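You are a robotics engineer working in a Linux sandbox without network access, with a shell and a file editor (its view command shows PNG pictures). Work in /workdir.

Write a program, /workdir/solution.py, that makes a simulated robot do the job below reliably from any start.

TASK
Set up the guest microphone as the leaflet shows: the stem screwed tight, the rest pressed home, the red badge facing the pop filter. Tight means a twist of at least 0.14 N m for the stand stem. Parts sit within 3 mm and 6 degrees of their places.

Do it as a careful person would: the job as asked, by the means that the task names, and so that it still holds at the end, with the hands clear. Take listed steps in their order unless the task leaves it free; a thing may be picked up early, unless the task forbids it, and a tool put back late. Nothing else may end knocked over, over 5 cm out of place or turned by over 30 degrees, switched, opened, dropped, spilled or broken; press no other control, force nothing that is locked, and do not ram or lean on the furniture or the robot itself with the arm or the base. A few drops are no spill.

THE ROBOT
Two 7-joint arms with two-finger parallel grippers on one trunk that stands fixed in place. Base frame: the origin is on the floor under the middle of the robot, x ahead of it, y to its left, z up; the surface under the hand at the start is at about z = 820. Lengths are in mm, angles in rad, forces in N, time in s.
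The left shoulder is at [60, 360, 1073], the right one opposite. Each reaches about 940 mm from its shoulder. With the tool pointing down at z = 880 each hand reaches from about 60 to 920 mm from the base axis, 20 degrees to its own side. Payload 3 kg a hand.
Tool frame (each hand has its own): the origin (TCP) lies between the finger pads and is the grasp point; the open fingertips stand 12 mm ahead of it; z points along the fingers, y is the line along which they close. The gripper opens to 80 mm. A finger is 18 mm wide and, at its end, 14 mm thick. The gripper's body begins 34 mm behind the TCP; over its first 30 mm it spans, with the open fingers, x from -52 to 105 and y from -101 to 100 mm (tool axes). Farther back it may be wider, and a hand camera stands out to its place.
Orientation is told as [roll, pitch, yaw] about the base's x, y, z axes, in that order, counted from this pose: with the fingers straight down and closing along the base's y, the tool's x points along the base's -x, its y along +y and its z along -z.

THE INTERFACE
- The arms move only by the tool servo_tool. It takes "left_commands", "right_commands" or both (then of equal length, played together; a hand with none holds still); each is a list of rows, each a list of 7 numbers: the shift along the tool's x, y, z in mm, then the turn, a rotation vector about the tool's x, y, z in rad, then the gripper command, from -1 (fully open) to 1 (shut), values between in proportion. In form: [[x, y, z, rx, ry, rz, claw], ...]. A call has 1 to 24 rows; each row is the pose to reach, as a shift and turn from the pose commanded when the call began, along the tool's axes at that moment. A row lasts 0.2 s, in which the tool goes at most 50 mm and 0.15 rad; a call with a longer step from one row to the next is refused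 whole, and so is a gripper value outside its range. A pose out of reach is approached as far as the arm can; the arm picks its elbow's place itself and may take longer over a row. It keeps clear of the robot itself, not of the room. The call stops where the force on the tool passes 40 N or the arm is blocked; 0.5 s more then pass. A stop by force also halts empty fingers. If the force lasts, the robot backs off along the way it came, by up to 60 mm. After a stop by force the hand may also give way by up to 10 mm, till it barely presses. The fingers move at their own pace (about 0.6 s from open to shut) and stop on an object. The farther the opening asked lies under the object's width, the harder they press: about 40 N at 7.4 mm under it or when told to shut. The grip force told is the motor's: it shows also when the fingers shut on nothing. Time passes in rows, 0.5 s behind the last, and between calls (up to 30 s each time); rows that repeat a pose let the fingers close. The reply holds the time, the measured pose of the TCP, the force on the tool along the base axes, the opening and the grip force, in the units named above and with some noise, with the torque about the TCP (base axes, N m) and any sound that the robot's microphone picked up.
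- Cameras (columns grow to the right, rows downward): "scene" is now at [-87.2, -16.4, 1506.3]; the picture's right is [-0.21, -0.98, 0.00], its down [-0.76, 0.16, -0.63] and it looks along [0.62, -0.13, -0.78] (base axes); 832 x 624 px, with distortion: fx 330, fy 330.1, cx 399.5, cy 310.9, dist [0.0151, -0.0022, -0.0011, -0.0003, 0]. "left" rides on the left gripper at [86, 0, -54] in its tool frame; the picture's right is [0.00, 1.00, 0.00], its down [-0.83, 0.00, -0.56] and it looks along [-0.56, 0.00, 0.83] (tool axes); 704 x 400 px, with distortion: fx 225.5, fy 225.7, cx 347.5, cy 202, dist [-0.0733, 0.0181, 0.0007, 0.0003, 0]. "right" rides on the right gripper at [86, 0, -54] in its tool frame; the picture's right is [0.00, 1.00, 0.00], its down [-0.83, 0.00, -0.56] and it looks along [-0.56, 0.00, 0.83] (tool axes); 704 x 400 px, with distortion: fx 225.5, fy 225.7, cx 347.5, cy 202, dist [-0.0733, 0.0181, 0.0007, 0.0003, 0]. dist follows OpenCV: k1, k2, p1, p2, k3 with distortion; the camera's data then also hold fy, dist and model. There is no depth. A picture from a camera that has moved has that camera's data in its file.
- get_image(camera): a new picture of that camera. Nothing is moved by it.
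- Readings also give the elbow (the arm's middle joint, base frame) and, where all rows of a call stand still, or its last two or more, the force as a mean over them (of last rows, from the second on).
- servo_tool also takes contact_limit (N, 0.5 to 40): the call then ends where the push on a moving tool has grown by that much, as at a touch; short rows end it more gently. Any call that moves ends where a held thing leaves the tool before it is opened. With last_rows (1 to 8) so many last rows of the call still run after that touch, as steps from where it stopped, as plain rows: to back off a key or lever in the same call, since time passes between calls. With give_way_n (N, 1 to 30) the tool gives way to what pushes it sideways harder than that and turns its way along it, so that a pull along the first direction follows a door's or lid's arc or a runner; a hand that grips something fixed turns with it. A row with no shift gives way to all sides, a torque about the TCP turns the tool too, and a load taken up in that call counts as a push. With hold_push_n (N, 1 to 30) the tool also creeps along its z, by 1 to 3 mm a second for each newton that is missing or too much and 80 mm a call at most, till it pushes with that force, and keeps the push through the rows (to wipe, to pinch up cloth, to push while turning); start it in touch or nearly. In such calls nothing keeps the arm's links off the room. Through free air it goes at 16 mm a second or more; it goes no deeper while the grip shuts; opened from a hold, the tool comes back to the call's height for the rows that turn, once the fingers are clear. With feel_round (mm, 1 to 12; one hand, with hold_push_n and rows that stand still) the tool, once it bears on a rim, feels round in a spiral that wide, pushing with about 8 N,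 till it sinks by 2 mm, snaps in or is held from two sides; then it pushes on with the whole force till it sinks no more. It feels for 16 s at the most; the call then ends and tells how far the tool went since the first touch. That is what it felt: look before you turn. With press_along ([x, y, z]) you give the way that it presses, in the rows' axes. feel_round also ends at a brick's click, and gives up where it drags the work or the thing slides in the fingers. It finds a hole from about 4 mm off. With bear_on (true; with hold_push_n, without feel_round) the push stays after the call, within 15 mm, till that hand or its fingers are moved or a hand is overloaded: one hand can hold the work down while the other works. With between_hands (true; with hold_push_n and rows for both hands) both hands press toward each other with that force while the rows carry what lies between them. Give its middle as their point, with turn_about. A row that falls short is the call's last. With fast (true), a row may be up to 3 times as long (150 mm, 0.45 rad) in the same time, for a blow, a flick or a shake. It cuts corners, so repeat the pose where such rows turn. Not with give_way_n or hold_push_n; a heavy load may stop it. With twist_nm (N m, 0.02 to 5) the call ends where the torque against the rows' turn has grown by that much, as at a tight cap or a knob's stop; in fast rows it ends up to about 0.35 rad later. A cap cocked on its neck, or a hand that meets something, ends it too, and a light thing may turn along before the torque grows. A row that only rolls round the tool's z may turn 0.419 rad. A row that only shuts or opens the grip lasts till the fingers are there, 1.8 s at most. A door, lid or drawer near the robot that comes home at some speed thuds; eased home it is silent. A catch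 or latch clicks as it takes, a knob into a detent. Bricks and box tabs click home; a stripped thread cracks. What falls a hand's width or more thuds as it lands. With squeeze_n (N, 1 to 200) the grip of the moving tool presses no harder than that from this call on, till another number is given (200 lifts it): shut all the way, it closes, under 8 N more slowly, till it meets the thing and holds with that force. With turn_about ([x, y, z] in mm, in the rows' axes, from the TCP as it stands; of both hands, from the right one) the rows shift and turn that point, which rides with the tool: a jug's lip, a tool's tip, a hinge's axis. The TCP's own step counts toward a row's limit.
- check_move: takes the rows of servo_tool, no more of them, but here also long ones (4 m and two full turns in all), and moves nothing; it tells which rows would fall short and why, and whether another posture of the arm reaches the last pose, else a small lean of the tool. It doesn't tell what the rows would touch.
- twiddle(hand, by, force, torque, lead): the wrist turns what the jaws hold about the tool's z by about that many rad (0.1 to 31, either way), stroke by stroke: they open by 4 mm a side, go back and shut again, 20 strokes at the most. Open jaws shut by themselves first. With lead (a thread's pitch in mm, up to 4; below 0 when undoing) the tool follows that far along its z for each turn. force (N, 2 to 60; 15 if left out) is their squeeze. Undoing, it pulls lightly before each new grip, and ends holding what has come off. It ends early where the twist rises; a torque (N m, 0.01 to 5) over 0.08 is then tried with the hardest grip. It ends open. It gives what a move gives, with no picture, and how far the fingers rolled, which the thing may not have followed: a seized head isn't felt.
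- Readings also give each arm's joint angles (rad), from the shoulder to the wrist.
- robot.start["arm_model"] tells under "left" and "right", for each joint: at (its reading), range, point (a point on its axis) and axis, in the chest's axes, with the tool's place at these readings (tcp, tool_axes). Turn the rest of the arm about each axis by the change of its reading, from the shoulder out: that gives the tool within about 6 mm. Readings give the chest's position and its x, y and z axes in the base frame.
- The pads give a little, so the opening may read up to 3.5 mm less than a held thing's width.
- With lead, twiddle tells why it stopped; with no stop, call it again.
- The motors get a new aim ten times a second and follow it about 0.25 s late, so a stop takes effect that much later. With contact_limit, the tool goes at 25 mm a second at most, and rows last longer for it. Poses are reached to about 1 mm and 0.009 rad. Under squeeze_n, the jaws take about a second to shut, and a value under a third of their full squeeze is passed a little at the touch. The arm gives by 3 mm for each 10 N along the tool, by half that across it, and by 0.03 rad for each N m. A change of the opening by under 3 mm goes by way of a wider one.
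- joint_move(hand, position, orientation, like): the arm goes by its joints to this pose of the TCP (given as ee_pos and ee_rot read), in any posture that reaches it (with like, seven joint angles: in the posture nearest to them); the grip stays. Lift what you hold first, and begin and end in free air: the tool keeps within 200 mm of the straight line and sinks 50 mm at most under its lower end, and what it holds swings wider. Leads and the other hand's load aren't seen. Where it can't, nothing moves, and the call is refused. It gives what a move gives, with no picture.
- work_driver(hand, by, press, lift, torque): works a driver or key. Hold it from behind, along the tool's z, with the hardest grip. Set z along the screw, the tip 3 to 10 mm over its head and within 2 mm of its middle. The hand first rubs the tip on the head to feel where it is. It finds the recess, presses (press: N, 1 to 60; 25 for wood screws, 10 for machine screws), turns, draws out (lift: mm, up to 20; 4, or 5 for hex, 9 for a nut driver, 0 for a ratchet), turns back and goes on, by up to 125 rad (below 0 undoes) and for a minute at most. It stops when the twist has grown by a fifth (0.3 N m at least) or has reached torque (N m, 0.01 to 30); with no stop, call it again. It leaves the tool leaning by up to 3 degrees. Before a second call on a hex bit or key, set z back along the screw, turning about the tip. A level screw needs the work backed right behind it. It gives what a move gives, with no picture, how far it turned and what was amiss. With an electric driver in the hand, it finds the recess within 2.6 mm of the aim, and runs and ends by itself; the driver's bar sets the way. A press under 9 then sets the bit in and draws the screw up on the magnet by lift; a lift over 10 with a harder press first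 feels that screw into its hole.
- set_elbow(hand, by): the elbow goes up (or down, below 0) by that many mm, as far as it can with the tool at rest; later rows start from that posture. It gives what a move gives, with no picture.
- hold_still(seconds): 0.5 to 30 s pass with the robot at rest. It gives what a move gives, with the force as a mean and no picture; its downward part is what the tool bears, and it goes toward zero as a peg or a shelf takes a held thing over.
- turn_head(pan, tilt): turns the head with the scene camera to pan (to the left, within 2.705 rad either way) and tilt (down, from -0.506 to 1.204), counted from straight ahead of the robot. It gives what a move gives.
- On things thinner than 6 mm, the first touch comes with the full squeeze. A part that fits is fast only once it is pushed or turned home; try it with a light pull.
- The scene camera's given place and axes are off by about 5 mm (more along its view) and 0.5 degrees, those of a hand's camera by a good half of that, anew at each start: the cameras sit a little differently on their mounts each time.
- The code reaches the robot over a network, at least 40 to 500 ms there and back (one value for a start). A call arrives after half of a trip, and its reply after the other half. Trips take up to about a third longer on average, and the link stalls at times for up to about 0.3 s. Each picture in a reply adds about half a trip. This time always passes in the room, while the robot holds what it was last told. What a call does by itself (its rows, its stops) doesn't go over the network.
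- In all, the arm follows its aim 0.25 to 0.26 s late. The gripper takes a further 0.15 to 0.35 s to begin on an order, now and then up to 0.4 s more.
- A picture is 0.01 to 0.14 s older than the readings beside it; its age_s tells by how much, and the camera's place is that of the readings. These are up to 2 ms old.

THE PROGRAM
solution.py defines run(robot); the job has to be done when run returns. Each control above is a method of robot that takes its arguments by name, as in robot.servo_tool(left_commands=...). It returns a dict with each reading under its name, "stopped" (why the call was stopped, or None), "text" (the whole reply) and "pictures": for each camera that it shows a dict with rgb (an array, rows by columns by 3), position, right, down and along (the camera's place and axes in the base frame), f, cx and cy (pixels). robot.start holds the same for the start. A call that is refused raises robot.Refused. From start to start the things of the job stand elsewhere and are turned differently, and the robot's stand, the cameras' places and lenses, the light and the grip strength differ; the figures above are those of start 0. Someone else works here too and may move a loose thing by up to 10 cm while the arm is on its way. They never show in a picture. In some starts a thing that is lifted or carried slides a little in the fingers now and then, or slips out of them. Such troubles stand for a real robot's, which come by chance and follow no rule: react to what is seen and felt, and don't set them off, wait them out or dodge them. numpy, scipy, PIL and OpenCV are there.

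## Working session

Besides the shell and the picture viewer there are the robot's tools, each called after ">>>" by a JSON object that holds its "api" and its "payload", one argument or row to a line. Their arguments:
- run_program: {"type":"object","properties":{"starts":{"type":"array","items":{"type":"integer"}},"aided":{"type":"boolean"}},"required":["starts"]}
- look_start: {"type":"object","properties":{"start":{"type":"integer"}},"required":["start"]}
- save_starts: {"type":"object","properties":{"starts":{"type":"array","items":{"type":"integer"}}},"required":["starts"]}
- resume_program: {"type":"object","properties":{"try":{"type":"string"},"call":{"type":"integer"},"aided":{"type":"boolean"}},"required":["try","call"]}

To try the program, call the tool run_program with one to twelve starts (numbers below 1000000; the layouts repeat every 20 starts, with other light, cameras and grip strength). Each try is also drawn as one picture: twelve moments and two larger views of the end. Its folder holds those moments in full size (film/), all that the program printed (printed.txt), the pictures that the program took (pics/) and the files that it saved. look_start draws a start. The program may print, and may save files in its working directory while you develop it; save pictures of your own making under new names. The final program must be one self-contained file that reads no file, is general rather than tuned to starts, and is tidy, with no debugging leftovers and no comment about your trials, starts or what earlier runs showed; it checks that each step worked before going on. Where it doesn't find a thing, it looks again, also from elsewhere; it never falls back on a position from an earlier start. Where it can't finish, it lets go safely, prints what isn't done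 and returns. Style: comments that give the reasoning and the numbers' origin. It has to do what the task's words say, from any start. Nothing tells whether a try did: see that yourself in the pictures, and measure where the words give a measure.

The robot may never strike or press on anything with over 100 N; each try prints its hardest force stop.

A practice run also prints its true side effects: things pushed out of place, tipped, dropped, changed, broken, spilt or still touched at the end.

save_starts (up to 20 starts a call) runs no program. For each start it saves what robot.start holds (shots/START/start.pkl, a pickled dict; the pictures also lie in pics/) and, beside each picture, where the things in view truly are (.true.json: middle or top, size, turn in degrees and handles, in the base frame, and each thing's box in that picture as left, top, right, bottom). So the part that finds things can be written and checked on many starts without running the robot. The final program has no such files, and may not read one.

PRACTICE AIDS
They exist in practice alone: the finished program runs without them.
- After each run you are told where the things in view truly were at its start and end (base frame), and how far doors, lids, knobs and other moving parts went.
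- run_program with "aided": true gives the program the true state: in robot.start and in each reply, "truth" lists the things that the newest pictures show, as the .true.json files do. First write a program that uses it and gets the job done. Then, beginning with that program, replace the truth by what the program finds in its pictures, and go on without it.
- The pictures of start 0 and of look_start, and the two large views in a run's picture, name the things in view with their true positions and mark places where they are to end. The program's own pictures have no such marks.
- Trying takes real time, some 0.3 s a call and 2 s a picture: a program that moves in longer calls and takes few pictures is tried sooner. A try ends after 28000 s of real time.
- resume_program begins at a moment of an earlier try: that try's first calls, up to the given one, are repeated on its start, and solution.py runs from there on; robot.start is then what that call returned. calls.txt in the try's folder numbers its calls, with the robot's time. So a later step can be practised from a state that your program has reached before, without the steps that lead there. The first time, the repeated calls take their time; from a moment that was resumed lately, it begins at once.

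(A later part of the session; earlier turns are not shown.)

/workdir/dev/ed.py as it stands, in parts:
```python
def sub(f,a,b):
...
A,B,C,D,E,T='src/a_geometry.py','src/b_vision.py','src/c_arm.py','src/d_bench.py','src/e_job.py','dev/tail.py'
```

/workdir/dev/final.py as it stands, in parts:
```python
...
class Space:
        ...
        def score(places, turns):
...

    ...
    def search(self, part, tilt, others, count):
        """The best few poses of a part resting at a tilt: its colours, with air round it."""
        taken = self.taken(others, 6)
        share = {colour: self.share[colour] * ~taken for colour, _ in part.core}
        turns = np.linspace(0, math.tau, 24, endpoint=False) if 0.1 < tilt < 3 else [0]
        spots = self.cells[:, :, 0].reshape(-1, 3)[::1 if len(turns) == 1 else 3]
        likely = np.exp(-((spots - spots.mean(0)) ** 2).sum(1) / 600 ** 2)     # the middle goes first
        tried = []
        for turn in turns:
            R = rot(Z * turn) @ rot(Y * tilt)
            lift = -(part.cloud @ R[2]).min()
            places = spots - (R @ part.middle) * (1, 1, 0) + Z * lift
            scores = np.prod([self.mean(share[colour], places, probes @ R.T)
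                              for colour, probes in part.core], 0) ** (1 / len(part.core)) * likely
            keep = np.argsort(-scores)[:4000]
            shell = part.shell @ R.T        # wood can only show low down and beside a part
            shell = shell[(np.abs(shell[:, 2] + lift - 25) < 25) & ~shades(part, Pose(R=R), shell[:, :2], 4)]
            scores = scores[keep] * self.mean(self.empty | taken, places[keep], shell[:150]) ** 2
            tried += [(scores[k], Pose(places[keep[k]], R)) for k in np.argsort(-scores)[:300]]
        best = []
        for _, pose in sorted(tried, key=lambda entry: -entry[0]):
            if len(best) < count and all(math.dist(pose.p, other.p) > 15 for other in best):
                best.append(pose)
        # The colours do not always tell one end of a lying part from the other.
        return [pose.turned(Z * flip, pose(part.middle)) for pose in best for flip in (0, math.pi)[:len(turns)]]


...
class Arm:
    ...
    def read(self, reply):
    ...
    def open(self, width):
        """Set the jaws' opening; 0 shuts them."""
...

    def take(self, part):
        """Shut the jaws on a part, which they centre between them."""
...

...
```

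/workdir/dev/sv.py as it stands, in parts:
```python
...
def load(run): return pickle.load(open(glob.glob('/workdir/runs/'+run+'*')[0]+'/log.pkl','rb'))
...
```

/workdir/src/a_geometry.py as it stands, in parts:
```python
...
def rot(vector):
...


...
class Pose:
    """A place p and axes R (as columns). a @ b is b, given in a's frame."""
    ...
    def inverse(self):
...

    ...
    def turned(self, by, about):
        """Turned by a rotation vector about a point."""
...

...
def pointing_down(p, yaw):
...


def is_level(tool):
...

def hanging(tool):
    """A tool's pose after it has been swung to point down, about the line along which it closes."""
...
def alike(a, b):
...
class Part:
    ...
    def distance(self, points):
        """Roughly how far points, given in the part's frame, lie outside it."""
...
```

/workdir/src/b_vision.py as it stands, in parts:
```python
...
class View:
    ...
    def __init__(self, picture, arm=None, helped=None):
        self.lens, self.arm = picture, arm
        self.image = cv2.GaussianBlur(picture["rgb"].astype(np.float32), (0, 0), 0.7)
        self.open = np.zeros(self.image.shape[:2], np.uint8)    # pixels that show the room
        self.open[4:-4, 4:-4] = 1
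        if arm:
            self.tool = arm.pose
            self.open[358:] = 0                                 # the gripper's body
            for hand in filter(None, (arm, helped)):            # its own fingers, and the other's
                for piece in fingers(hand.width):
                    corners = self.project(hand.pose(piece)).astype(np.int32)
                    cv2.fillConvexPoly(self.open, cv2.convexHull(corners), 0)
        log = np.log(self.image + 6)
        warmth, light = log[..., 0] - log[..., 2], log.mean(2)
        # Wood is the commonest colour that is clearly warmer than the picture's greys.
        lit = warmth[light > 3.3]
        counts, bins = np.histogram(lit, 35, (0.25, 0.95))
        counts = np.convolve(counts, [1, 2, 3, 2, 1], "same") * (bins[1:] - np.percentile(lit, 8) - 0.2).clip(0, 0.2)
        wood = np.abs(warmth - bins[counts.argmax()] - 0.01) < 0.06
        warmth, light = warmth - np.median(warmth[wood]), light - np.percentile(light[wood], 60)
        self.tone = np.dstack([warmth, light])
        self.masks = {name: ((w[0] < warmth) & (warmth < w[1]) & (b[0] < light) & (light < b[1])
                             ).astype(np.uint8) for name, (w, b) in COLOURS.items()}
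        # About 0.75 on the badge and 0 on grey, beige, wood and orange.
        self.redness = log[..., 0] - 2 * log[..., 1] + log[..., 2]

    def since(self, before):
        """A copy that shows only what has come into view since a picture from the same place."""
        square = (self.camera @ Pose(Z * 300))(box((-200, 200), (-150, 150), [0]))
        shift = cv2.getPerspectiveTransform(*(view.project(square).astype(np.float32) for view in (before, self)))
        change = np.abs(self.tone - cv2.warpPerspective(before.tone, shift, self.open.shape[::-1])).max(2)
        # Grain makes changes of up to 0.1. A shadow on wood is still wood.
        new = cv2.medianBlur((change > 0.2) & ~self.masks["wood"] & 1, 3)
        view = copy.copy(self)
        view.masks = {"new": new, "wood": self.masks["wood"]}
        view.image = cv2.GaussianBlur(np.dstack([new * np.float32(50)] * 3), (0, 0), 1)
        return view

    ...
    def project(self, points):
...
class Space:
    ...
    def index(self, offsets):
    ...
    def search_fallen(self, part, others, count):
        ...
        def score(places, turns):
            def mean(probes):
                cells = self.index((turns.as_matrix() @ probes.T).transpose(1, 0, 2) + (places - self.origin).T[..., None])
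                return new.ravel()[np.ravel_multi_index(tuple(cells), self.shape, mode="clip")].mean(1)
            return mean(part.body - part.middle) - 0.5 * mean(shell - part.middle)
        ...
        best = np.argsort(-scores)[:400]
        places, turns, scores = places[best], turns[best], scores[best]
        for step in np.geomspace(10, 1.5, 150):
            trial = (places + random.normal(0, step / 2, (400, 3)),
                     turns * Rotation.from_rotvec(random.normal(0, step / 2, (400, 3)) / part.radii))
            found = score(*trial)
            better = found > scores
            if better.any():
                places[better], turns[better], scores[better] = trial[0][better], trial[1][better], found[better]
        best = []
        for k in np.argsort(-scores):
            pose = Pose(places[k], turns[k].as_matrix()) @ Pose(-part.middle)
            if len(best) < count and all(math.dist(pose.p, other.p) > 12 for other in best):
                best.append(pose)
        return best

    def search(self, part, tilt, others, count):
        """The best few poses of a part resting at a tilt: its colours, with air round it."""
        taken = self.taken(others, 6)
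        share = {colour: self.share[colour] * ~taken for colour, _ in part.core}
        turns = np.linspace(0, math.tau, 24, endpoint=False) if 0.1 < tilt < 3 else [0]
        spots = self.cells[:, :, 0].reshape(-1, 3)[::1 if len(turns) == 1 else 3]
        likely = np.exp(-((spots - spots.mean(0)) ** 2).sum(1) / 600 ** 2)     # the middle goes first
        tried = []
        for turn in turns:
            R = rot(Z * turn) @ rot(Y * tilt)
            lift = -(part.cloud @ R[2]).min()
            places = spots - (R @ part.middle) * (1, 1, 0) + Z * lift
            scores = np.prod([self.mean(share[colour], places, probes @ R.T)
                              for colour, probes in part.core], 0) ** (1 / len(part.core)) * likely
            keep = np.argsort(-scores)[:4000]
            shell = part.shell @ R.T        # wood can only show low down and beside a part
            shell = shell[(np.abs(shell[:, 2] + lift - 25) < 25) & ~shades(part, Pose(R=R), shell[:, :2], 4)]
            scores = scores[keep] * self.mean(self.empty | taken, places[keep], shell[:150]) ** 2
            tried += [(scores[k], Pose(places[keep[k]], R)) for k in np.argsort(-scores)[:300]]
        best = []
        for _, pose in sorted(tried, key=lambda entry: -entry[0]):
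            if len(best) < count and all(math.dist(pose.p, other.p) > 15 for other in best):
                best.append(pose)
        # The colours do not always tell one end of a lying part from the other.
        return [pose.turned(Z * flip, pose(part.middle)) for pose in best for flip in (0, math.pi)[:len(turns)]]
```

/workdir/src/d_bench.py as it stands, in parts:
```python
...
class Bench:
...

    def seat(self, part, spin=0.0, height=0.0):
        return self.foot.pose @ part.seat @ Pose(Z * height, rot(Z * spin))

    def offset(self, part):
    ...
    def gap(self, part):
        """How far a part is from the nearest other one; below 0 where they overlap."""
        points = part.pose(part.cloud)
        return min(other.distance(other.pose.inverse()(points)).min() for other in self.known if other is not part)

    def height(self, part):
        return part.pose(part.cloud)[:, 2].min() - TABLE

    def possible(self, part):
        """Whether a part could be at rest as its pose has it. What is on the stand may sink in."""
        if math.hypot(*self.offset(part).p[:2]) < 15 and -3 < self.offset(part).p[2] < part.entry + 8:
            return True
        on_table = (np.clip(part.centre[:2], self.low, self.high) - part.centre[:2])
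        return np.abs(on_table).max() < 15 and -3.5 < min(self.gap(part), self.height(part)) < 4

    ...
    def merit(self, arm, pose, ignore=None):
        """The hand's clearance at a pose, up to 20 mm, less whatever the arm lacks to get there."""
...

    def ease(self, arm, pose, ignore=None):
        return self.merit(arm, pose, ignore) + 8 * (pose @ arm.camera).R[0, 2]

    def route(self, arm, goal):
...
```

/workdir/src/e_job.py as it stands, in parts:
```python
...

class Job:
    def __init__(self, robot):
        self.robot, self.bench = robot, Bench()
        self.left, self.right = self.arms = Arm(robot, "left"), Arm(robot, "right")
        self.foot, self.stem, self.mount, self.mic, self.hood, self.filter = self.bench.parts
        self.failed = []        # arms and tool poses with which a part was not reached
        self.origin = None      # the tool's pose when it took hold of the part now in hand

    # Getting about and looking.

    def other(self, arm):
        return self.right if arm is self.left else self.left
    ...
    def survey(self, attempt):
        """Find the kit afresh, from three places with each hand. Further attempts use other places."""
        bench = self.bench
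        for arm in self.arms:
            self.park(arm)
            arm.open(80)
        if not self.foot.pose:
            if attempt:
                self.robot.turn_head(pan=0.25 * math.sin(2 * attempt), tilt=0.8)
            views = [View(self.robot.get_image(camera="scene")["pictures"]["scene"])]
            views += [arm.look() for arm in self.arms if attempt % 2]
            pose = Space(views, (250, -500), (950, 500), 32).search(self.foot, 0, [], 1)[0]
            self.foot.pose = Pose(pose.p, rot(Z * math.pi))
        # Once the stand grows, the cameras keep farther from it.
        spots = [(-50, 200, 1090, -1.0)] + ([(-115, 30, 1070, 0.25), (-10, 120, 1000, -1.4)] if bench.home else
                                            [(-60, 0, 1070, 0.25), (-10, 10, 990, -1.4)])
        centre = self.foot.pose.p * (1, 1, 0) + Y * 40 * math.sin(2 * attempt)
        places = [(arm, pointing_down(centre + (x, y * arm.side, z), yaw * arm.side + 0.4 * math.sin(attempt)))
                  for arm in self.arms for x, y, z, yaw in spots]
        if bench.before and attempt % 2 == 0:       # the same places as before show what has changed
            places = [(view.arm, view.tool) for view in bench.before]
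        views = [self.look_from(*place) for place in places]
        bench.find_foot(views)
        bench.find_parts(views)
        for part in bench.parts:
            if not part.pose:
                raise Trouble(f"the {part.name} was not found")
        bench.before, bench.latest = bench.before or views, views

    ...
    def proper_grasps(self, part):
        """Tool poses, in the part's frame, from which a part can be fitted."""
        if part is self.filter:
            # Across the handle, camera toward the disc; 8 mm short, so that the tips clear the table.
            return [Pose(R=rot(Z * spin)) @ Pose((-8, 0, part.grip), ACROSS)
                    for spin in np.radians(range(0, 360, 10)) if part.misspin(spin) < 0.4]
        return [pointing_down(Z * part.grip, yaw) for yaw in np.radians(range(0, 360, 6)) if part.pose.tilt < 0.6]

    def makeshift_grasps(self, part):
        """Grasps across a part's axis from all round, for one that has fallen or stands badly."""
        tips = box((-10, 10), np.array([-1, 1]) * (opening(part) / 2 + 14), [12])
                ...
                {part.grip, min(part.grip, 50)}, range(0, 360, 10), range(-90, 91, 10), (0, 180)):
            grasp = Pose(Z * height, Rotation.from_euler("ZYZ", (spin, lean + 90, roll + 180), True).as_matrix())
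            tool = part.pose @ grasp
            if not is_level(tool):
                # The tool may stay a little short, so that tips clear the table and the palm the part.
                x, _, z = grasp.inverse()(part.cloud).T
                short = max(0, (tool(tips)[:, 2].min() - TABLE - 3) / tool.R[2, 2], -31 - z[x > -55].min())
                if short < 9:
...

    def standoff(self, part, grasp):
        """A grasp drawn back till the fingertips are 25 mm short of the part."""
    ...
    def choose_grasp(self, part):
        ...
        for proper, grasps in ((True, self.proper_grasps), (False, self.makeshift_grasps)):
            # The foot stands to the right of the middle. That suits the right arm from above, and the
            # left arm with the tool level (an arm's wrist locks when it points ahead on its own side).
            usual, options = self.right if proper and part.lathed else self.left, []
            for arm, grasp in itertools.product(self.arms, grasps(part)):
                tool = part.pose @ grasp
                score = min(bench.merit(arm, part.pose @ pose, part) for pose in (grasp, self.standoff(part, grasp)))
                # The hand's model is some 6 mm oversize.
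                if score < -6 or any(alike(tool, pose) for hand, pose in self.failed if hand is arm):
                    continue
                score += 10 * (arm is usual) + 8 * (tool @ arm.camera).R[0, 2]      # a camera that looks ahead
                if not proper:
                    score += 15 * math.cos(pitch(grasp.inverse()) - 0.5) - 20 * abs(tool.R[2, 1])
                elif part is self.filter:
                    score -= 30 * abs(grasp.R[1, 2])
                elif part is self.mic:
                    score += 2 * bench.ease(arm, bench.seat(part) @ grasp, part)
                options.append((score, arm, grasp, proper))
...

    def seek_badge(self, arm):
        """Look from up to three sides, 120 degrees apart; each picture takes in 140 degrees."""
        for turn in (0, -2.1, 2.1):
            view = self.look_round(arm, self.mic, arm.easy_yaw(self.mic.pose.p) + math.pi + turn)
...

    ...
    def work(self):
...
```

```bash
cd /workdir && cat dev/tail.py dev/build.sh dev/final.py dev/sum.py dev/ed.py; ls runs | tail -20
```

```text
# ================= development hooks (not in the final file) =================
import pickle, traceback, time as _time
np.set_printoptions(precision=1, suppress=True, linewidth=220)
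_LOG=[]; _T={}; _OUT=open('trace.txt','w'); _ALL=open('all.txt','w'); _NOW=[0.0]; _STACK=[]
_N={'foot':'microphone foot','stem':'stand stem','shock mount':'shock mount','microphone':'guest microphone','foam hood':'foam hood','pop filter':'pop filter'}
def _p(*a): print('%6.1f'%_NOW[0],' '*len(_STACK),*a,file=_OUT); _OUT.flush()
def _true(part):
    t=_T.get(_N[part.name]); return 'T[%.0f %.0f %.0f] y%.0f t%.0f'%(*t['centre'],t['yaw'],t['tilt']) if t else ''
class _Robot:
    def __init__(s,r): s._r=r; s.n=0
    def __getattr__(s,k):
        f=getattr(s._r,k)
        if k in('start','Refused'): return f
        def g(**kw):
            r=f(**kw); s.n+=1; _NOW[0]=r.get('time',_NOW[0])
            for t in r.get('truth',[]): _T[t['name']]=t
            if k!='get_image':
                t=r['text'].split('\n'); ex=' '.join(l for l in t if not l.startswith(('left_','right_','chest','head','time','stops so far')) and 'joints allow' not in l and 'hardest' not in l)
                a='left' if 'left_commands' in kw or kw.get('hand')=='left' else 'right'
                o=' '.join('%s=%s'%(q[:7],v) for q,v in kw.items() if not q.endswith('commands') and q not in('hand','press_along','force','torque','lead'))
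                ex=ex.replace('the force on the tool changed by as much as was asked; the commanded pose now lies on the row\'s line, as far along as the tool got','touch')
                J=np.array(r[a+'_joint angles']); print('%6.1f #%d'%(_NOW[0],s.n),k,a,o,r[a+'_ee_pos'],np.round(np.degrees(r[a+'_ee_rot'])),J,r[a+'_elbow'],r[a+'_grip_width'],r[a+'_gripper_force'],r[a+'_ft_force'],ex,file=_ALL,flush=True)
                if ex.strip() or k!='servo_tool': _p('#%d'%s.n,k[:7],a[0],o,r.get(a+'_ee_pos'),'y%.0f'%math.degrees(r[a+'_ee_rot'][2]),'w',r.get(a+'_grip_width'),'|',ex[:200])
            return r
        return g
def _wrap(cls,name,after=None):
    f=getattr(cls,name)
    def g(self,*a,**k):
        _STACK.append(name); t0=_time.process_time()
        try: r=f(self,*a,**k)
        finally: _STACK.pop()
        _p(name,*[getattr(x,'name','') for x in a],'#%d L%d'%(_JOB[0].robot.n,len(_LOG)-1),after(self,r,*a) if after else '')
        return r
    setattr(cls,name,g)
_JOB=[None]; _init=Job.__init__
def _i(self,robot): _init(self,robot); _JOB[0]=self
Job.__init__=_i
def _part(p):
    if not p.pose: return p.name+' NONE '+_true(p)
    return '%s at %s tilt %.1f spin %.1f %s'%(p.name,p.centre,math.degrees(p.pose.tilt),math.degrees(azimuth(p.pose.R[:,0])),_true(p))
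def _off(j,p): o=j.bench.offset(p); return 'off %s tilt %.1f spin %.1f '%(o.p,math.degrees(o.tilt),math.degrees(azimuth(o.R[:,0])))
_look=Arm.look
def _l(self,helped=None):
    v=_look(self,helped); j=_JOB[0]; pic={k:x for k,x in v.lens.items() if k!='rgb'}; pic['png']=cv2.imencode('.png',v.lens['rgb'])[1]
    _LOG.append(dict(tag=' '.join(_STACK[-2:]),cam=self.name,pic=pic,p=self.pose.p,R=self.pose.R,width=self.width,truth=dict(_T),t=_NOW[0],camera=(self.camera.p,self.camera.R),
        parts=[p.pose and (p.pose.p,p.pose.R) for p in j.bench.parts],home=len(j.bench.home),helped=helped and (helped.pose.p,helped.pose.R,helped.width)))
    return v
Arm.look=_l
_wrap(Job,'survey',lambda j,r,*a:'edges %.0f %.0f cams %s %s\n'%(j.bench.low[0]-j.foot.pose.p[0],j.bench.high[0]-j.foot.pose.p[0],j.left.camera.p,j.right.camera.p)+'\n'.join('          '+_part(p) for p in j.bench.parts if p not in j.bench.home))
_wrap(Job,'track',lambda j,r,p,v:_part(p)+' sup %.2f pres %.2f'%(support(p,v[-1:],j.bench.known),presence(p,v[-1:])))
_wrap(Job,'pick',lambda j,R,p:(lambda r:'%s %s yaw %.0f pitch %.0f w %.1f g %.0f clear %.0f'%(R[1] or 'MAKESHIFT',r.name,math.degrees(azimuth(-r.pose.R[:,0])),math.degrees(pitch(r.grasp)),r.width,r.squeeze,j.bench.clearance(r,r.pose,loaded=False)))(R[0]))
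_wrap(Job,'measure_held',lambda j,r,a:_off(j,a.part)+'in hand %s '%a.grasp(Z*a.part.grip)+_part(a.part)+(' sup %.2f'%support(a.part,r,j.bench.known) if r else ' UNSEEN'))
_wrap(Job,'lower',lambda j,r,a:_off(j,a.part)+_true(a.part))
_wrap(Job,'press_home',lambda j,r,a:str(r)+' '+_off(j,a.part)+_true(a.part))
_wrap(Job,'start_thread',lambda j,r,a,f:_off(j,a.part)+_true(a.part))
_wrap(Job,'put_down',lambda j,r,a:str(a.pose.p))
_wrap(Job,'inspect',lambda j,r,p:str(r)+' '+_off(j,p)+_true(p)+' foot '+_true(j.foot))
for _n in('carry','screw','let_go'): _wrap(Job,_n)
_tr=Trouble.__init__
def _t(self,*a): Exception.__init__(self,*a); _p('TROUBLE',*a,'|',' ; '.join(p.name+' '+_true(p) for p in _JOB[0].bench.parts if p.name in a[0]))
Trouble.__init__=_t
_run=run
def run(robot):
    try: _run(_Robot(robot))
    except SystemError: print('dev stop')
    except Exception: print(traceback.format_exc()[-700:])
    finally: pickle.dump(_LOG,open('log.pkl','wb'))
# own drops, to practise the recovery
import os as _os
_DROP={}
if _os.path.exists('/workdir/dev/drop.txt'):
    _rg=np.random.default_rng()
    for _n in open('/workdir/dev/drop.txt').read().split('\n'):
        if _n.strip(): _n,_a,_b=_n.split(','); _DROP.setdefault(_n,[]).append(_rg.uniform(float(_a),float(_b)))
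_mv=Arm.move
def _m(self,goal,*a,**k):
    j=_JOB[0]; part=self.part
    if part and _DROP.get(part.name) and 'carry' in _STACK:
        aim=j.bench.seat(part).p[:2]; want=min(_DROP[part.name][0],0.8*math.dist((j.origin@self.grasp)(Z*part.grip)[:2],aim))
        for pose in self.path(self.pose.p,goal,4):
            if math.dist((pose@self.grasp)(Z*part.grip)[:2],aim)<=want+2:
                _DROP[part.name].pop(0); _mv(self,pose); _p('INJECT',part.name,'%.0f'%want,_true(part))
                self.part=None; self.claw=1-(part.width+5)/40; self.servo([self.pose]*4); self.claw=1.0; self.part=part; self.servo([self.pose]); break
    return _mv(self,goal,*a,**k)
Arm.move=_m
_sv=Job.survey
def _s(self,attempt):
    if attempt>=2 and _os.path.exists('/workdir/dev/drop.txt'): raise SystemError('dev stop')
    return _sv(self,attempt)
Job.survey=_s
cd /workdir; cat src/*.py > dev/final.py; cp dev/final.py solution.py; [ "$1" = final ] || cat dev/tail.py >> solution.py; python3 -c "import solution" && wc -l solution.py; rm -rf __pycache__
"""Set up the guest microphone as its leaflet shows.

The stem is screwed on the foot's stud, the shock mount pressed on the stem, the
microphone seated in the mount with its badge toward the foot's side socket, the
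foam hood pressed on the microphone and the pop filter pressed into the socket.

Parts are found by matching solid models against pictures from the hand cameras.
A held part is measured again just over its seat, because it may have slid.
Lengths are in mm, angles in rad, forces in N, all in the base frame unless said.
"""
import contextlib
import copy
import itertools
import math

import cv2
import numpy as np
from scipy.spatial import ConvexHull, cKDTree
from scipy.spatial.transform import Rotation

TABLE = 820.0                       # height of the work surface, as the task gives it
X, Y, Z = np.eye(3)
TOOL_DOWN = np.diag([-1.0, 1.0, -1.0])   # the tool's axes at roll = pitch = yaw = 0
ACROSS = np.array([Z, -Y, X]).T          # the tool's axes along a part's x, the camera toward its top


class Trouble(Exception):
    """A step went wrong in a way that a new look and a new attempt may mend."""


# ---------------------------------------------------------------------- geometry

def rot(vector):
    return Rotation.from_rotvec(vector).as_matrix()


def rotvec(matrix):
    return Rotation.from_matrix(matrix).as_rotvec()


def wrap(angle):
    return (angle + math.pi) % math.tau - math.pi


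def first(entry):
    return entry[0]


def azimuth(v):
    return math.atan2(v[1], v[0])


class Pose:
    """A place p and axes R (as columns). a @ b is b, given in a's frame."""

    def __init__(self, p=(0, 0, 0), R=np.eye(3)):
        self.p, self.R = np.array(p, float), R

    def __matmul__(self, other):
        return Pose(self.p + self.R @ other.p, self.R @ other.R)

    def __call__(self, points):
        return np.asarray(points) @ self.R.T + self.p

    def inverse(self):
        return Pose(-self.p @ self.R, self.R.T)

    def shifted(self, by):
        return Pose(self.p + by, self.R)

    def turned(self, by, about):
        """Turned by a rotation vector about a point."""
        return Pose(about, rot(by)) @ self.shifted(-about)

    @property
    def tilt(self):
        return math.acos(np.clip(self.R[2, 2], -1, 1))


def pointing_down(p, yaw):
    return Pose(p, rot(Z * yaw) @ TOOL_DOWN)


def is_level(tool):
    return tool.tilt < 2.2


def hanging(tool):
    """A tool's pose after it has been swung to point down, about the line along which it closes."""
    return pointing_down(tool.p, azimuth(tool.R[:, 1]) - math.pi / 2)


def pitch(grasp):
    """How far under the level a tool points when the part that it holds is upright."""
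    return math.atan2(-grasp.R[2, 2], grasp.R[0, 2])


def alike(a, b):
    return math.dist(a.p, b.p) < 10 and np.linalg.norm(rotvec(a.R.T @ b.R)) < 0.4


def box(x, y, z):
    return np.array([[a, b, c] for a in x for b in y for c in z], float)


def lathe(*profile):
    """Points on a solid of revolution about z, from its (radius, height) corners."""
    rings = [profile[0]]
    for a, b in zip(profile, profile[1:]):
        rings += list(np.linspace(a, b, math.ceil(math.dist(a, b) / 15) + 1)[1:])
    turn = np.linspace(0, math.tau, 60, endpoint=False)
    return np.vstack([np.c_[r * np.cos(turn), r * np.sin(turn), 0 * turn + z] for r, z in rings])


# ------------------------------------------------------------------------- parts

class Part:
    """A rigid thing made of convex pieces, each with a colour. z is its own axis."""

    def __init__(self, name, pieces, details=(), rests=(), seat=None, entry=0, grip=0, width=0,
                 symmetry=0, lathed=True):
        self.name = name
        self.pieces = [cloud for _, cloud in pieces]
        self.details = list(details)    # outlines that are seen in front of the part's own body
        self.rests = rests              # tilts of its axis at which it can rest on a table
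        self.seat = seat                # where it belongs, in the foot's frame
        self.entry = entry              # how far over that seat it first meets the stand
        self.grip, self.width = grip, width     # height and width at which it is held
        self.symmetry = symmetry        # how many spins about its axis are right there; 0 for all
        self.lathed = lathed            # its outline is the same however it is spun
        self.pose = None                # None while its place is unknown
        self.cloud = np.vstack(self.pieces + self.details)[::3]
        self.middle = (self.cloud.min(0) + self.cloud.max(0)) / 2
        self.radii = np.ptp(self.cloud, axis=0)[[2, 2, 1]] / 2      # its levers about its own axes
        self.planes = [np.unique(ConvexHull(cloud).equations.round(4), axis=0) for cloud in self.pieces]

        # Probes for the colour match: well inside each coloured piece, and in the air round the part.
        random, inside = np.random.default_rng(0), []
        for cloud, planes in zip(self.pieces, self.planes):
            trial = random.uniform(cloud.min(0), cloud.max(0), (300, 3))
            inside.append(trial[(trial @ planes[:, :3].T + planes[:, 3]).max(1) < -1.5][:50])
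        self.core = [(colour, probes) for (colour, _), probes in zip(pieces, inside) if colour]
        self.body = np.vstack([probes[:15 + 25 * bool(colour)] for (colour, _), probes in zip(pieces, inside)])
        trial = random.uniform(self.cloud.min(0) - 14, self.cloud.max(0) + 14, (3000, 3))
        self.shell = trial[np.abs(self.distance(trial) - 9) < 5]

    def distance(self, points):
        """Roughly how far points, given in the part's frame, lie outside it."""
        return np.min([(points @ planes[:, :3].T + planes[:, 3]).max(-1) for planes in self.planes], 0)

    @property
    def centre(self):
        return self.pose(self.middle)

    def misspin(self, spin):
        """How far a spin about its axis is from one that is right for its seat."""
        return abs(wrap(spin * self.symmetry)) / max(self.symmetry, 1)


SOCKET = np.array([56.0, 0, 0])     # the foot's x axis points at its side socket


def make_parts():
    """The kit, measured from pictures: the foot, then the parts in the leaflet's order."""
    flat = math.pi / 2
    disc = lathe((40, -7), (40, 7)) @ rot(Y * flat).T + Z * 168
    return [
        Part("foot", [("dark", lathe((72, 0), (72, 10.2), (67.3, 14), (15, 18)))],
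             details=[lathe((9, 14), (9, 50)) + SOCKET, lathe((5.4, 50)) + SOCKET],
             rests=[0], lathed=False),
        Part("stem", [(None, lathe((12.4, 0), (12.4, 46.8))),
                      ("steel", lathe((9, 46.8), (9, 58))),
                      ("steel", lathe((6.1, 58), (6.1, 68.7), (4.6, 71)))],
             rests=[0, flat], seat=Pose(Z * 26), entry=10, grip=38, width=24.5),
        # On its side the mount rests on its ring and either its neck or its cup.
        Part("shock mount", [(None, lathe((13.8, 0), (13.8, 17.2))),
                             ("black", lathe((21.9, 17.2), (21.9, 50))),
                             (None, lathe((28.7, 31), (28.7, 39)))],
             rests=[0, flat - 0.45, flat + 0.55, math.pi],
             seat=Pose(Z * 84), entry=13, grip=36, width=56.3),
        Part("microphone", [("beige", lathe((18, 0), (18, 75.3))),
                            (None, lathe((21.4, 75.3), (21.4, 78.3))),
                            ("steel", lathe((18.2, 78.3), (18.2, 122.3), (14.5, 127.5)))],
             rests=[0, flat], seat=Pose(Z * 104), entry=30, grip=100, width=36, symmetry=1),
        Part("foam hood", [("orange", lathe((27.2, 0), (27.2, 50.4), (23.8, 58.2), (15.9, 62)))],
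             rests=[0, flat, math.pi], seat=Pose(Z * 182.5), entry=50, grip=38, width=54),
        # Peg, handle, rod and disc; the disc's normal is the part's x axis.
        Part("pop filter", [(None, lathe((4.5, 0), (4.5, 20))),
                            ("dark", lathe((6.35, 20), (6.35, 72))),
                            (None, lathe((3, 72), (3, 129))),
                            ("dark", disc)],
             rests=[flat], seat=Pose(SOCKET + Z * 30), entry=20, grip=48, width=12.6,
             symmetry=2, lathed=False),
    ]


# ------------------------------------------------------------------------ seeing

# Colours as ranges of warmth, log(red / blue), and of log brightness, both counted from the
# table's wood in the same picture, which takes out the camera's cast and exposure.
COLOURS = {
    "wood": ((-0.13, 0.25), (-1.3, 0.6)),
    "dark": ((-0.9, -0.2), (-9, 0)),
    "black": ((-0.9, -0.1), (-9, -0.85)),
    "steel": ((-0.9, -0.12), (-0.9, 9)),
    "beige": ((-0.38, -0.06), (-0.75, 0.7)),
    "orange": ((0.45, 9), (-9, 9)),
}


def fingers(width):
< truncated lines 305-1171 >
... arm.open(opening(part))
        # Stop short of the part and look; look again before shutting.
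        self.travel(arm, part.pose @ self.standoff(part, grasp))
        views = [arm.look()]
        self.track(part, views)
        arm.settle(part.pose @ self.standoff(part, grasp))
        touched = arm.advance(part.pose @ grasp, 5, contact_limit=5)["stopped"]
        if math.dist(arm.pose.p, (part.pose @ grasp).p) > 7:
            raise Trouble(f"the fingers do not get round the {part.name}")
        views.append(arm.look())
        self.track(part, views)
        arm.settle(arm.pose @ Pose(-Z) if touched else part.pose @ grasp)
        if blind and not self.find_badge(views):
            proper = False      # it is first stood where it can be seen from all sides
        self.failed.pop()
        self.origin = arm.pose
        arm.take(part)
        return arm, proper

    def put_down(self, arm):
        """Set the held part on a free spot: upright if the hold allows it, or else as it lay."""
        part, bench, slant = arm.part, self.bench, pitch(arm.grasp)
        if part.lathed and slant < 1.6 and slant > (-1.5 if part.pose.tilt > 2.5 else -0.2):
            # At the table's edge, where a level hand has room behind the part.
            tools = [pointing_down((0, 0, 0), math.pi + 0.3 * arm.side) @ Pose(R=rot(Y * (math.pi / 2 - max(slant, 0))))]
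            depths = [60]
        else:
            tools, depths = [Pose(R=rot(Z * turn) @ arm.pose.R) for turn in np.arange(0, 6, 0.5)], (100, 150)
        options = []
        for tool, x, y in itertools.product(tools, depths, range(-220, 261, 20)):
            # Down till the part touches; if the hand would touch first, the part drops the last bit.
            load = tool @ arm.grasp
            height = TABLE - min(load(part.cloud)[:, 2].min() + 3, tool(np.vstack(HAND))[:, 2].min() - 4)
            centre = np.array([bench.low[0] + x, self.foot.pose.p[1] + y, 0])
            spot = tool.shifted(centre - load(part.middle) * (1, 1, 0) + Z * height)
            # A hand that points ahead on its own side would fold the arm against the trunk.
            if spot.p[1] * arm.side < 90 or spot.R[0, 2] < 0.3:
                # Lying across the table, a round part cannot roll off it.
                options.append((bench.merit(arm, spot.shifted(Z * 16)) + min(bench.room(part, centre), 80) / 2
                                + 15 * abs(load.R[0, 2]) - abs(y) / 50, spot))
        spot = max(options, key=first)[1]
        arm.move(arm.pose.shifted(Z * 25))
        self.travel(arm, spot.shifted(Z * 25))
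        arm.advance(spot, 3, contact_limit=3)
        if math.dist(arm.pose.p, spot.p) > 15:
            raise Trouble(f"the {part.name} does not come down on the table")
        self.withdraw(arm, part)

    # Fitting it.

    def measure_held(self, arm):
        """See how the part lies in the fingers now. Returns the pictures if they show that."""
        part, bench = arm.part, self.bench
        views = [arm.look()] + ([self.other(arm).look(arm)] if is_level(arm.pose) else [])
        # A part slides downward: now, or (the filter) toward the fingertips while it lay flat.
        fits = []
        for down, out in itertools.product(range(-4, 28, 4), (0, 4) if is_level(arm.pose) else [0]):
            part.pose = (arm.pose @ arm.grasp.shifted(Z * out)).shifted(-Z * down)
            refine({part: IN_HAND}, views, bench.known, (3, 2, 1, 1))
            fits.append((support(part, views, bench.known) - 0.004 * (abs(down) + out), part.pose))
        fit, part.pose = max(fits, key=first)
        if fit < 0.4:
            part.pose = arm.pose @ arm.grasp
            return None
        if part is self.mic:
            self.find_badge(views)
        arm.grasp = arm.pose.inverse() @ part.pose
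        # The pads are about 20 mm long, so a part that has slid by over 16 mm is barely held.
        if arm.grasp(Z * part.grip)[2] > 16:
            raise Trouble(f"the {part.name} has slid in the fingers")
        return views

    def line_up(self, arm, spin):
        """Bring the held part to 6 mm over its seat's mouth, by sight."""
        for _ in range(3):
            views = self.measure_held(arm)
            if not views:
                raise Trouble(f"the {arm.part.name} has shifted in the fingers")
            self.check_foot(views)
            goal = self.bench.seat(arm.part, spin, arm.part.entry + 6)
            miss = goal.inverse() @ arm.part.pose
            arm.settle(goal @ arm.grasp.inverse())
            if math.hypot(*miss.p[:2]) < 1 and abs(miss.p[2]) < 3:
                return

    def carry(self, arm):
        """Lift the held part and bring it over its seat. Returns its spin there."""
        part, bench = arm.part, self.bench
        seated = math.hypot(*bench.offset(part).p[:2]) < 10
        arm.move(arm.pose.shifted(Z * (25 + seated * max(0, part.entry - bench.offset(part).p[2]))))
        self.measure_held(arm)
        spin = max(np.radians(range(0, 360, 5)), key=lambda spin: (
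            bench.ease(arm, bench.seat(part, spin) @ arm.grasp.inverse()) - 200 * part.misspin(spin)))
        goal = bench.seat(part, spin, part.entry + 30) @ arm.grasp.inverse()
        if part is self.stem:
            goal = pointing_down(goal.p, self.sector(arm, 2.0)[0])
            spin = azimuth((bench.seat(part).inverse() @ goal @ arm.grasp).R[:, 0])
        self.travel(arm, goal)
        if is_level(goal):
            # The holding hand's camera cannot judge depth, so the other one watches from the side.
            helper, foot = self.other(arm), self.foot.pose.p
            view = pointing_down(foot + (-25, 130 * helper.side, 230),
                                 arm.side * (math.pi / 2 + 0.15)) @ Pose(R=rot(-Y * 0.6))
            for pose in bench.route(helper, view):
                helper.move(pose)
        return spin

    def lower(self, arm):
        """Go down till the held part touches. Returns how far over its seat it is."""
        height = self.bench.offset(arm.part).p[2]
        arm.advance(arm.pose.shifted(-Z * (height + 3)), 3, contact_limit=4)
        return self.bench.offset(arm.part).p[2]

    def press_home(self, arm):
        """Push the held part home. Returns whether it went in."""
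        part, bench = arm.part, self.bench
        self.lower(arm)
        arm.press(10, 12)
        if bench.offset(part).p[2] > part.entry / 2:
            self.measure_held(arm)      # it may be home after all, having slid
        if bench.offset(part).p[2] > part.entry / 2:
            arm.press(10, 3, feel_round=4)
        return bench.offset(part).p[2] < part.entry / 2

    def sector(self, arm, longest):
        """The first yaw and the length of a clockwise stroke round the stud that has room."""
        point = self.bench.seat(self.stem)(Z * self.stem.grip)
        yaws = arm.easy_yaw(point) + np.linspace(arm.ROLL, -arm.ROLL, 50)       # 0.1 rad apart
        room = np.array([min(self.bench.clearance(arm, pointing_down(point, yaw), loaded=False,
                                                  ignore=self.stem), 15) for yaw in yaws])
        # 4 mm of room are worth 1 rad of stroke, and the wrist is best kept near its middle.
        first, last = max(((a, b) for a in range(50) for b in range(a + 11, 50) if b - a <= 10 * longest),
                          key=lambda ends: room[ends[0]:ends[1] + 1].min() + 0.4 * (ends[1] - ends[0])
                          - 0.01 * abs(sum(ends) - 49))
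        return yaws[first], yaws[first] - yaws[last]

    def start_thread(self, arm, feel):
        """Turn the stem on by part of a turn, under a light push."""
        # On the stud's rim it stands 11 mm over its seat, on the thread 7 mm. Turning mostly
        # brings it off the rim; feeling round is the second choice, since it may drag the foot.
        if self.lower(arm) > 9.5 and feel:
            arm.press(8, 3, feel_round=4)
        axis, length = self.stem.pose.p, self.sector(arm, 2.0)[1]
        arm.servo([arm.pose.turned(-Z * angle, axis) for angle in np.arange(0.14, length, 0.14)],
                  hold_push_n=6, press_along=[float(c) for c in -arm.pose.R[2]])

    def screw(self, arm):
        """Screw the stem down to 0.22 N m: half as much again as is asked.

        Told to turn by 3 rad, the wrist makes strokes of 1.05 rad from where it stands. The thread
        has a pitch of 1.5 mm and takes four turns.
        """
        stem, bench = self.stem, self.bench
        arm.open(stem.width + 14)
        for turned in range(0, 60, 3):
            place = Pose(Z * (stem.grip + max(0, 5 - 1.5 * turned / math.tau)))
            yaw = self.sector(arm, 1.3)[0] - 0.1
            arm.move(pointing_down((bench.seat(stem) @ place).p, yaw))
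            if turned % 6 == 0:
                bench.refit([self.foot], [arm.look()])
            arm.settle(pointing_down((bench.seat(stem) @ place).p, yaw))
            reply = arm.read(self.robot.twiddle(hand=arm.name, by=3.0, force=20, torque=0.22, lead=1.5))
            if "rose to the torque asked" in reply["text"]:
                stem.pose = bench.seat(stem)
                return
            if "nothing" in reply["text"]:
                break
        raise Trouble("the stem does not screw on")

    def withdraw(self, arm, part):
        """Open and draw back along the fingers till they are clear of a part."""
        arm.open(opening(part))
        depth = -arm.pose.inverse()(part.pose(part.cloud))[:, 2].min()
        arm.move(arm.pose @ Pose(-Z * (depth + 35)))

    def inspect(self, part):
        """Whether two pictures show the part well inside the task's 3 mm and 6 degrees."""
        bench, front = self.bench, azimuth(self.foot.pose.R[:, 0])
        views = [self.look_round(self.right, part, front + aside) for aside in (0.6, -0.6)]
        bench.refit([self.foot], views)
        bench.choose(part, [bench.seat(part, azimuth(bench.offset(part).R[:, 0])), part.pose], views)
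        if not part.pose:
            raise Trouble(f"the {part.name} is not on its seat")
        if part is self.mic and not self.find_badge(views):
            part.pose = bench.seat(part, math.pi)
        offset = bench.offset(part)
        return (np.linalg.norm(offset.p) < 2.5 and offset.tilt < 0.06
                and part.misspin(azimuth(offset.R[:, 0])) < 0.07)

    def insert(self, arm):
        """Carry the held part to its seat and put it in."""
        part, spin = arm.part, self.carry(arm)
        for again in range(3):
            self.line_up(arm, spin)
            if part is self.stem:
                self.start_thread(arm, again)
            elif self.press_home(arm):
                return
            # A part that has taken hold resists a light pull: the limit counts from the push of
            # about 6 N, and the foot weighs 10 N. Otherwise the pull lifts it for another try.
            if arm.advance(arm.pose.shifted(Z * 16), 1, contact_limit=9)["stopped"]:
                return
            arm.move(self.bench.seat(part, spin, part.entry + 10) @ arm.grasp.inverse())
        raise Trouble(f"the {part.name} does not go in")

    def fit(self, part):
        """One attempt at a step of the leaflet. Returns whether the part is home."""
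        bench = self.bench
        arm, proper = self.pick(part)
        if not proper:
            self.put_down(arm)
            return False
        # A part that has dropped into its seat the right way round need only be pushed or turned home.
        if not bench.in_seat(part) or part.misspin(azimuth(bench.offset(part).R[:, 0])) > 0.05:
            self.insert(arm)
        elif part is not self.stem:
            arm.press(10, 16)
        if part is self.stem:
            self.screw(arm)
        self.withdraw(arm, part)
        return self.inspect(part)

    def let_go(self):
        """Put back what is still held, open, and draw back from whatever has dropped."""
        for arm in self.arms:
            part, way = arm.part, []
            if part and arm.squeeze > 5 and arm.width > 4:
                # It may hang lower than it did, so it is set down by touch.
                with contextlib.suppress(Trouble):
                    way = self.bench.route(arm, self.origin.shifted(Z * 40))
            arm.part = None
            if way and not any(arm.advance(pose, 25, contact_limit=10)["stopped"] for pose in way):
                arm.advance(self.origin, 4, contact_limit=4)
            if part or self.bench.clearance(arm, arm.pose) < 15:
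                arm.open(max(arm.width + 14, opening(part or self.stem)))
                arm.advance(arm.pose @ Pose(-Z * 70), 20)
            if part:
                # Till it is found again, the hands keep clear of it where it would stand highest.
                part.pose = self.bench.seat(part, 0, part.entry)

    def work(self):
        for part in self.bench.parts[1:]:
            self.bench.before, looks = [], 0
            for _ in range(12):
                try:
                    looks += 1
                    self.survey(looks - 1)
                    looks = 0
                    if self.fit(part):
                        self.bench.home.append(part)
                        break
                except Trouble as trouble:
                    print(f"Trying again: {trouble}.")
                    self.let_go()
            else:
                return


def run(robot):
    job = Job(robot)
    try:
        job.work()
        for arm in job.arms:
            job.park(arm)
    except (Trouble, robot.Refused) as trouble:
        print(f"Stopped: {trouble}.")
    missing = [part.name for part in job.bench.parts[1:] if part not in job.bench.home]
    print("Not fitted: " + ", ".join(missing) + "." if missing else "The microphone is set up.")
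import sys,glob,re
for d in sorted(glob.glob('/workdir/runs/'+sys.argv[1]+'*')):
    L=open(d+'/trace.txt').read().split('\n'); print('==',d[-12:]); after=False; n=0
    for i,l in enumerate(L):
        if 'TROUBLE' in l: after=True
        if ' survey ' in l and after: print('   found L'+l.split(' L')[1].split()[0],re.sub(' +',' ',L[i+2])[:120]); after=False
        if 'TROUBLE' in l or 'INJECT' in l or 'put_down' in l or 'MAKESH' in l or 'False' in l or 'feel_ro' in l or (len(sys.argv)>2 and re.search(sys.argv[2],l)):
            print(re.sub(' +',' ',l)[:150]); n+=1
            if n>24: break
def sub(f,a,b):
    f='/workdir/'+f; s=open(f).read(); assert s.count(a)==1,(f,a,s.count(a)); open(f,'w').write(s.replace(a,b))
def cut(f,a,b,new):
    f='/workdir/'+f; s=open(f).read(); i=s.index(a); j=s.index(b,i) if b else len(s); open(f,'w').write(s[:i]+new+s[j:])
A,B,C,D,E,T='src/a_geometry.py','src/b_vision.py','src/c_arm.py','src/d_bench.py','src/e_job.py','dev/tail.py'
030_start27
030_start29
030_start30
030_start31
030_start32
030_start33
030_start36
030_start58
031_start37
031_start42
031_start48
031_start51
031_start52
031_start54
032_start40
032_start43
032_start44
032_start45
032_start49
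032_start55
```

```bash
cd /workdir && sed -i 's/key=first/key=by_score/g; s/^def first(entry):/def by_score(entry):/' src/*.py && python3 - <<'E'
exec(open('dev/ed.py').read())
sub(A,'''def by_score(entry):
    return entry[0]
''','''def by_score(entry):
    """Sort key for tuples that begin with a score."""
    return entry[0]
''')
sub(B,'sorted(tried, key=lambda entry: -entry[0])','sorted(tried, key=by_score, reverse=True)')
E
sh dev/build.sh; awk 'length>110{print FILENAME": "FNR": "length}' src/*.py; python3 -m pyflakes dev/final.py 2>&1 | head; cat dev/drop_off.txt; grep -h -o "microphone foot[^;]*" runs/030_start27/printed.txt | head -3; python3 - <<'E'
import json,glob
ys=[]
for s in range(20):
    for f in glob.glob('/workdir/shots/%d/**/*scene*.true.json'%s,recursive=True):
        d=json.load(open(f)); d=d if isinstance(d,list) else d.get('things',d)
        for t in d:
            if t['name']=='microphone foot': ys.append([round(x) for x in t.get('centre',t.get('middle',[0,0]))[:2]]+[round(t.get('yaw',0))])
print(ys)
E
```

```text
1438 solution.py
src/a_geometry.py: 144: 111
src/b_vision.py: 57: 117
src/b_vision.py: 69: 114
src/b_vision.py: 303: 123
src/b_vision.py: 321: 113
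src/b_vision.py: 353: 112
src/d_bench.py: 48: 115
src/e_job.py: 65: 111
src/e_job.py: 68: 111
src/e_job.py: 113: 114
src/e_job.py: 120: 113
src/e_job.py: 142: 117
src/e_job.py: 146: 111
src/e_job.py: 201: 121
python3.13: No module named pyflakes
shock mount,0,70
microphone,10,80
foam hood,10,60
pop filter,0,70
[[470, -165, -90], [470, -65, -90], [720, -65, -90], [470, -65, -90], [620, -65, -90], [520, -65, -90], [470, -165, -90], [520, -65, -90], [420, -65, -90], [570, -65, -90], [470, -65, -90], [520, -65, -90], [520, -115, -90], [620, -65, -90], [570, -65, -90], [420, -65, -90], [470, -65, -90], [620, -65, -90], [570, -115, -90], [570, -115, -90]]
```

```bash
cd /workdir && python3 - <<'E'
exec(open('dev/ed.py').read())
sub(A,'''def hanging(tool):''','''def hanging(tool):''')
sub(A,'''def is_level(tool):
''','''def is_level(tool):
    """Whether a tool points less than about 35 degrees under the level."""
''')
sub(A,'''def alike(a, b):
''','''def alike(a, b):
    """Whether two tool poses put the fingers in much the same place."""
''')
sub(A,'''        self.body = np.vstack([probes[:15 + 25 * bool(colour)] for (colour, _), probes in zip(pieces, inside)])
''','''        self.body = np.vstack([probes[:40 if colour else 15] for (colour, _), probes in zip(pieces, inside)])
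''')
sub(B,'''        counts = np.convolve(counts, [1, 2, 3, 2, 1], "same") * (bins[1:] - np.percentile(lit, 8) - 0.2).clip(0, 0.2)
''','''        warmer = (bins[1:] - np.percentile(lit, 8) - 0.2).clip(0, 0.2)
        counts = np.convolve(counts, [1, 2, 3, 2, 1], "same") * warmer
''')
sub(B,'''        shift = cv2.getPerspectiveTransform(*(view.project(square).astype(np.float32) for view in (before, self)))
''','''        corners = [view.project(square).astype(np.float32) for view in (before, self)]
        shift = cv2.getPerspectiveTransform(*corners)
''')
sub(B,'''                cells = self.index((turns.as_matrix() @ probes.T).transpose(1, 0, 2) + (places - self.origin).T[..., None])
''','''                offsets = (turns.as_matrix() @ probes.T).transpose(1, 0, 2)
                cells = self.index(offsets + (places - self.origin).T[..., None])
''')
sub(B,'''                places[better], turns[better], scores[better] = trial[0][better], trial[1][better], found[better]
''','''                places[better], turns[better] = trial[0][better], trial[1][better]
                scores[better] = found[better]
''')
sub(B,'''        return [pose.turned(Z * flip, pose(part.middle)) for pose in best for flip in (0, math.pi)[:len(turns)]]
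''','''        flips = (0, math.pi) if len(turns) > 1 else [0]
        return [pose.turned(Z * flip, pose(part.middle)) for pose in best for flip in flips]
''')
sub(D,'''        return min(other.distance(other.pose.inverse()(points)).min() for other in self.known if other is not part)
''','''        return min(other.distance(other.pose.inverse()(points)).min()
                   for other in self.known if other is not part)
''')
sub(D,'''    def ease(self, arm, pose, ignore=None):
''','''    def ease(self, arm, pose, ignore=None):
        """A pose's merit, with a bonus for a hand camera that looks ahead, where the arm is at ease."""
''')
sub(D,'''    def seat(self, part, spin=0.0, height=0.0):
''','''    def seat(self, part, spin=0.0, height=0.0):
        """A part's pose in its seat, or at a height over it."""
''')
sub(D,'''    def height(self, part):
''','''    def height(self, part):
        """How far a part's lowest point is over the table."""
''')
sub(D,'''        on_table = (np.clip(part.centre[:2], self.low, self.high) - part.centre[:2])
        return np.abs(on_table).max() < 15''','''        overhang = np.clip(part.centre[:2], self.low, self.high) - part.centre[:2]
        return np.abs(overhang).max() < 15''')
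sub(E,'''        spots = [(-50, 200, 1090, -1.0)] + ([(-115, 30, 1070, 0.25), (-10, 120, 1000, -1.4)] if bench.home else
                                            [(-60, 0, 1070, 0.25), (-10, 10, 990, -1.4)])
        centre = self.foot.pose.p * (1, 1, 0) + Y * 40 * math.sin(2 * attempt)
        places = [(arm, pointing_down(centre + (x, y * arm.side, z), yaw * arm.side + 0.4 * math.sin(attempt)))
                  for arm in self.arms for x, y, z, yaw in spots]
''','''        near = [(-60, 0, 1070, 0.25), (-10, 10, 990, -1.4)]
        far = [(-115, 30, 1070, 0.25), (-10, 120, 1000, -1.4)]
        spots = [(-50, 200, 1090, -1.0)] + (far if bench.home else near)
        centre = self.foot.pose.p * (1, 1, 0) + Y * 40 * math.sin(2 * attempt)
        twist = 0.4 * math.sin(attempt)
        places = [(arm, pointing_down(centre + (x, y * arm.side, z), yaw * arm.side + twist))
                  for arm in self.arms for x, y, z, yaw in spots]
''')
sub(E,'''        # Once the stand grows, the cameras keep farther from it.
''','''        # The left hand's x and y from the foot, its z and its yaw; the right hand mirrors them.
        # Once the stand grows, the cameras keep farther from it.
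''')
sub(E,'''        return [pointing_down(Z * part.grip, yaw) for yaw in np.radians(range(0, 360, 6)) if part.pose.tilt < 0.6]
''','''        if part.pose.tilt > 0.6:
            return []
        return [pointing_down(Z * part.grip, yaw) for yaw in np.radians(range(0, 360, 6))]
''')
sub(E,'''            grasp = Pose(Z * height, Rotation.from_euler("ZYZ", (spin, lean + 90, roll + 180), True).as_matrix())
''','''            turn = Rotation.from_euler("ZYZ", (spin, lean + 90, roll + 180), degrees=True)
            grasp = Pose(Z * height, turn.as_matrix())
''')
sub(E,'''                # The tool may stay a little short, so that tips clear the table and the palm the part.
''','''                # The tool may stay a little short, so that the tips clear the table and the palm,
                # which lies 34 mm behind the TCP, clears the part.
''')
sub(E,'''            # The foot stands to the right of the middle. That suits the right arm from above, and the
            # left arm with the tool level (an arm's wrist locks when it points ahead on its own side).
''','''            # The guest's place is right of the robot's middle. That suits the right arm from above, and
            # the left arm with the tool level (a wrist locks when it points ahead on its own side).
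''')
sub(E,'''                score = min(bench.merit(arm, part.pose @ pose, part) for pose in (grasp, self.standoff(part, grasp)))
''','''                score = min(bench.merit(arm, pose, part)
                            for pose in (tool, part.pose @ self.standoff(part, grasp)))
''')
sub(E,'''                score += 10 * (arm is usual) + 8 * (tool @ arm.camera).R[0, 2]      # a camera that looks ahead
                if not proper:
''','''                # The bonuses count as mm of room; the second is for a camera that looks ahead.
                score += 10 * (arm is usual) + 8 * (tool @ arm.camera).R[0, 2]
                if not proper:      # jaws level, and a slant from which the part can be stood up
''')
sub(E,'''                elif part is self.filter:
                    score -= 30 * abs(grasp.R[1, 2])
                elif part is self.mic:
''','''                elif part is self.filter:       # square to the disc
                    score -= 30 * abs(grasp.R[1, 2])
                elif part is self.mic:          # the badge fixes the hand's yaw at the seat
''')
sub(E,'''            tools = [pointing_down((0, 0, 0), math.pi + 0.3 * arm.side) @ Pose(R=rot(Y * (math.pi / 2 - max(slant, 0))))]
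            depths = [60]
''','''            swing = Pose(R=rot(Y * (math.pi / 2 - max(slant, 0))))
            tools, depths = [pointing_down((0, 0, 0), math.pi + 0.3 * arm.side) @ swing], [60]
''')
sub(E,'''        """Look from up to three sides, 120 degrees apart; each picture takes in 140 degrees."""
''','''        """Find the badge from up to three sides, 120 degrees apart; a picture takes in 140 degrees."""
''')
sub(E,'''        # On the stud's rim it stands 11 mm over its seat, on the thread 7 mm. Turning mostly
        # brings it off the rim; feeling round is the second choice, since it may drag the foot.
''','''        # On the stud's rim it stands 11 mm over its seat, on the thread 7 mm. Turning lets it
        # slide off the rim; feeling round is the second choice, since it may drag the foot.
''')
sub(E,'''    def work(self):
''','''    def work(self):
        """The leaflet's steps in their order. Each attempt begins with a new look at the kit."""
''')
sub(E,'''class Job:
''','''class Job:
    """The leaflet's steps, and the looking and handling that they take."""

''')
E
sh dev/build.sh; awk 'length>110{print FILENAME": "FNR": "length}' src/*.py; printf 'stem,40,90\nmicrophone,60,160\nfoam hood,40,140\n' > dev/drop.txt
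```

```text
1461 solution.py
```

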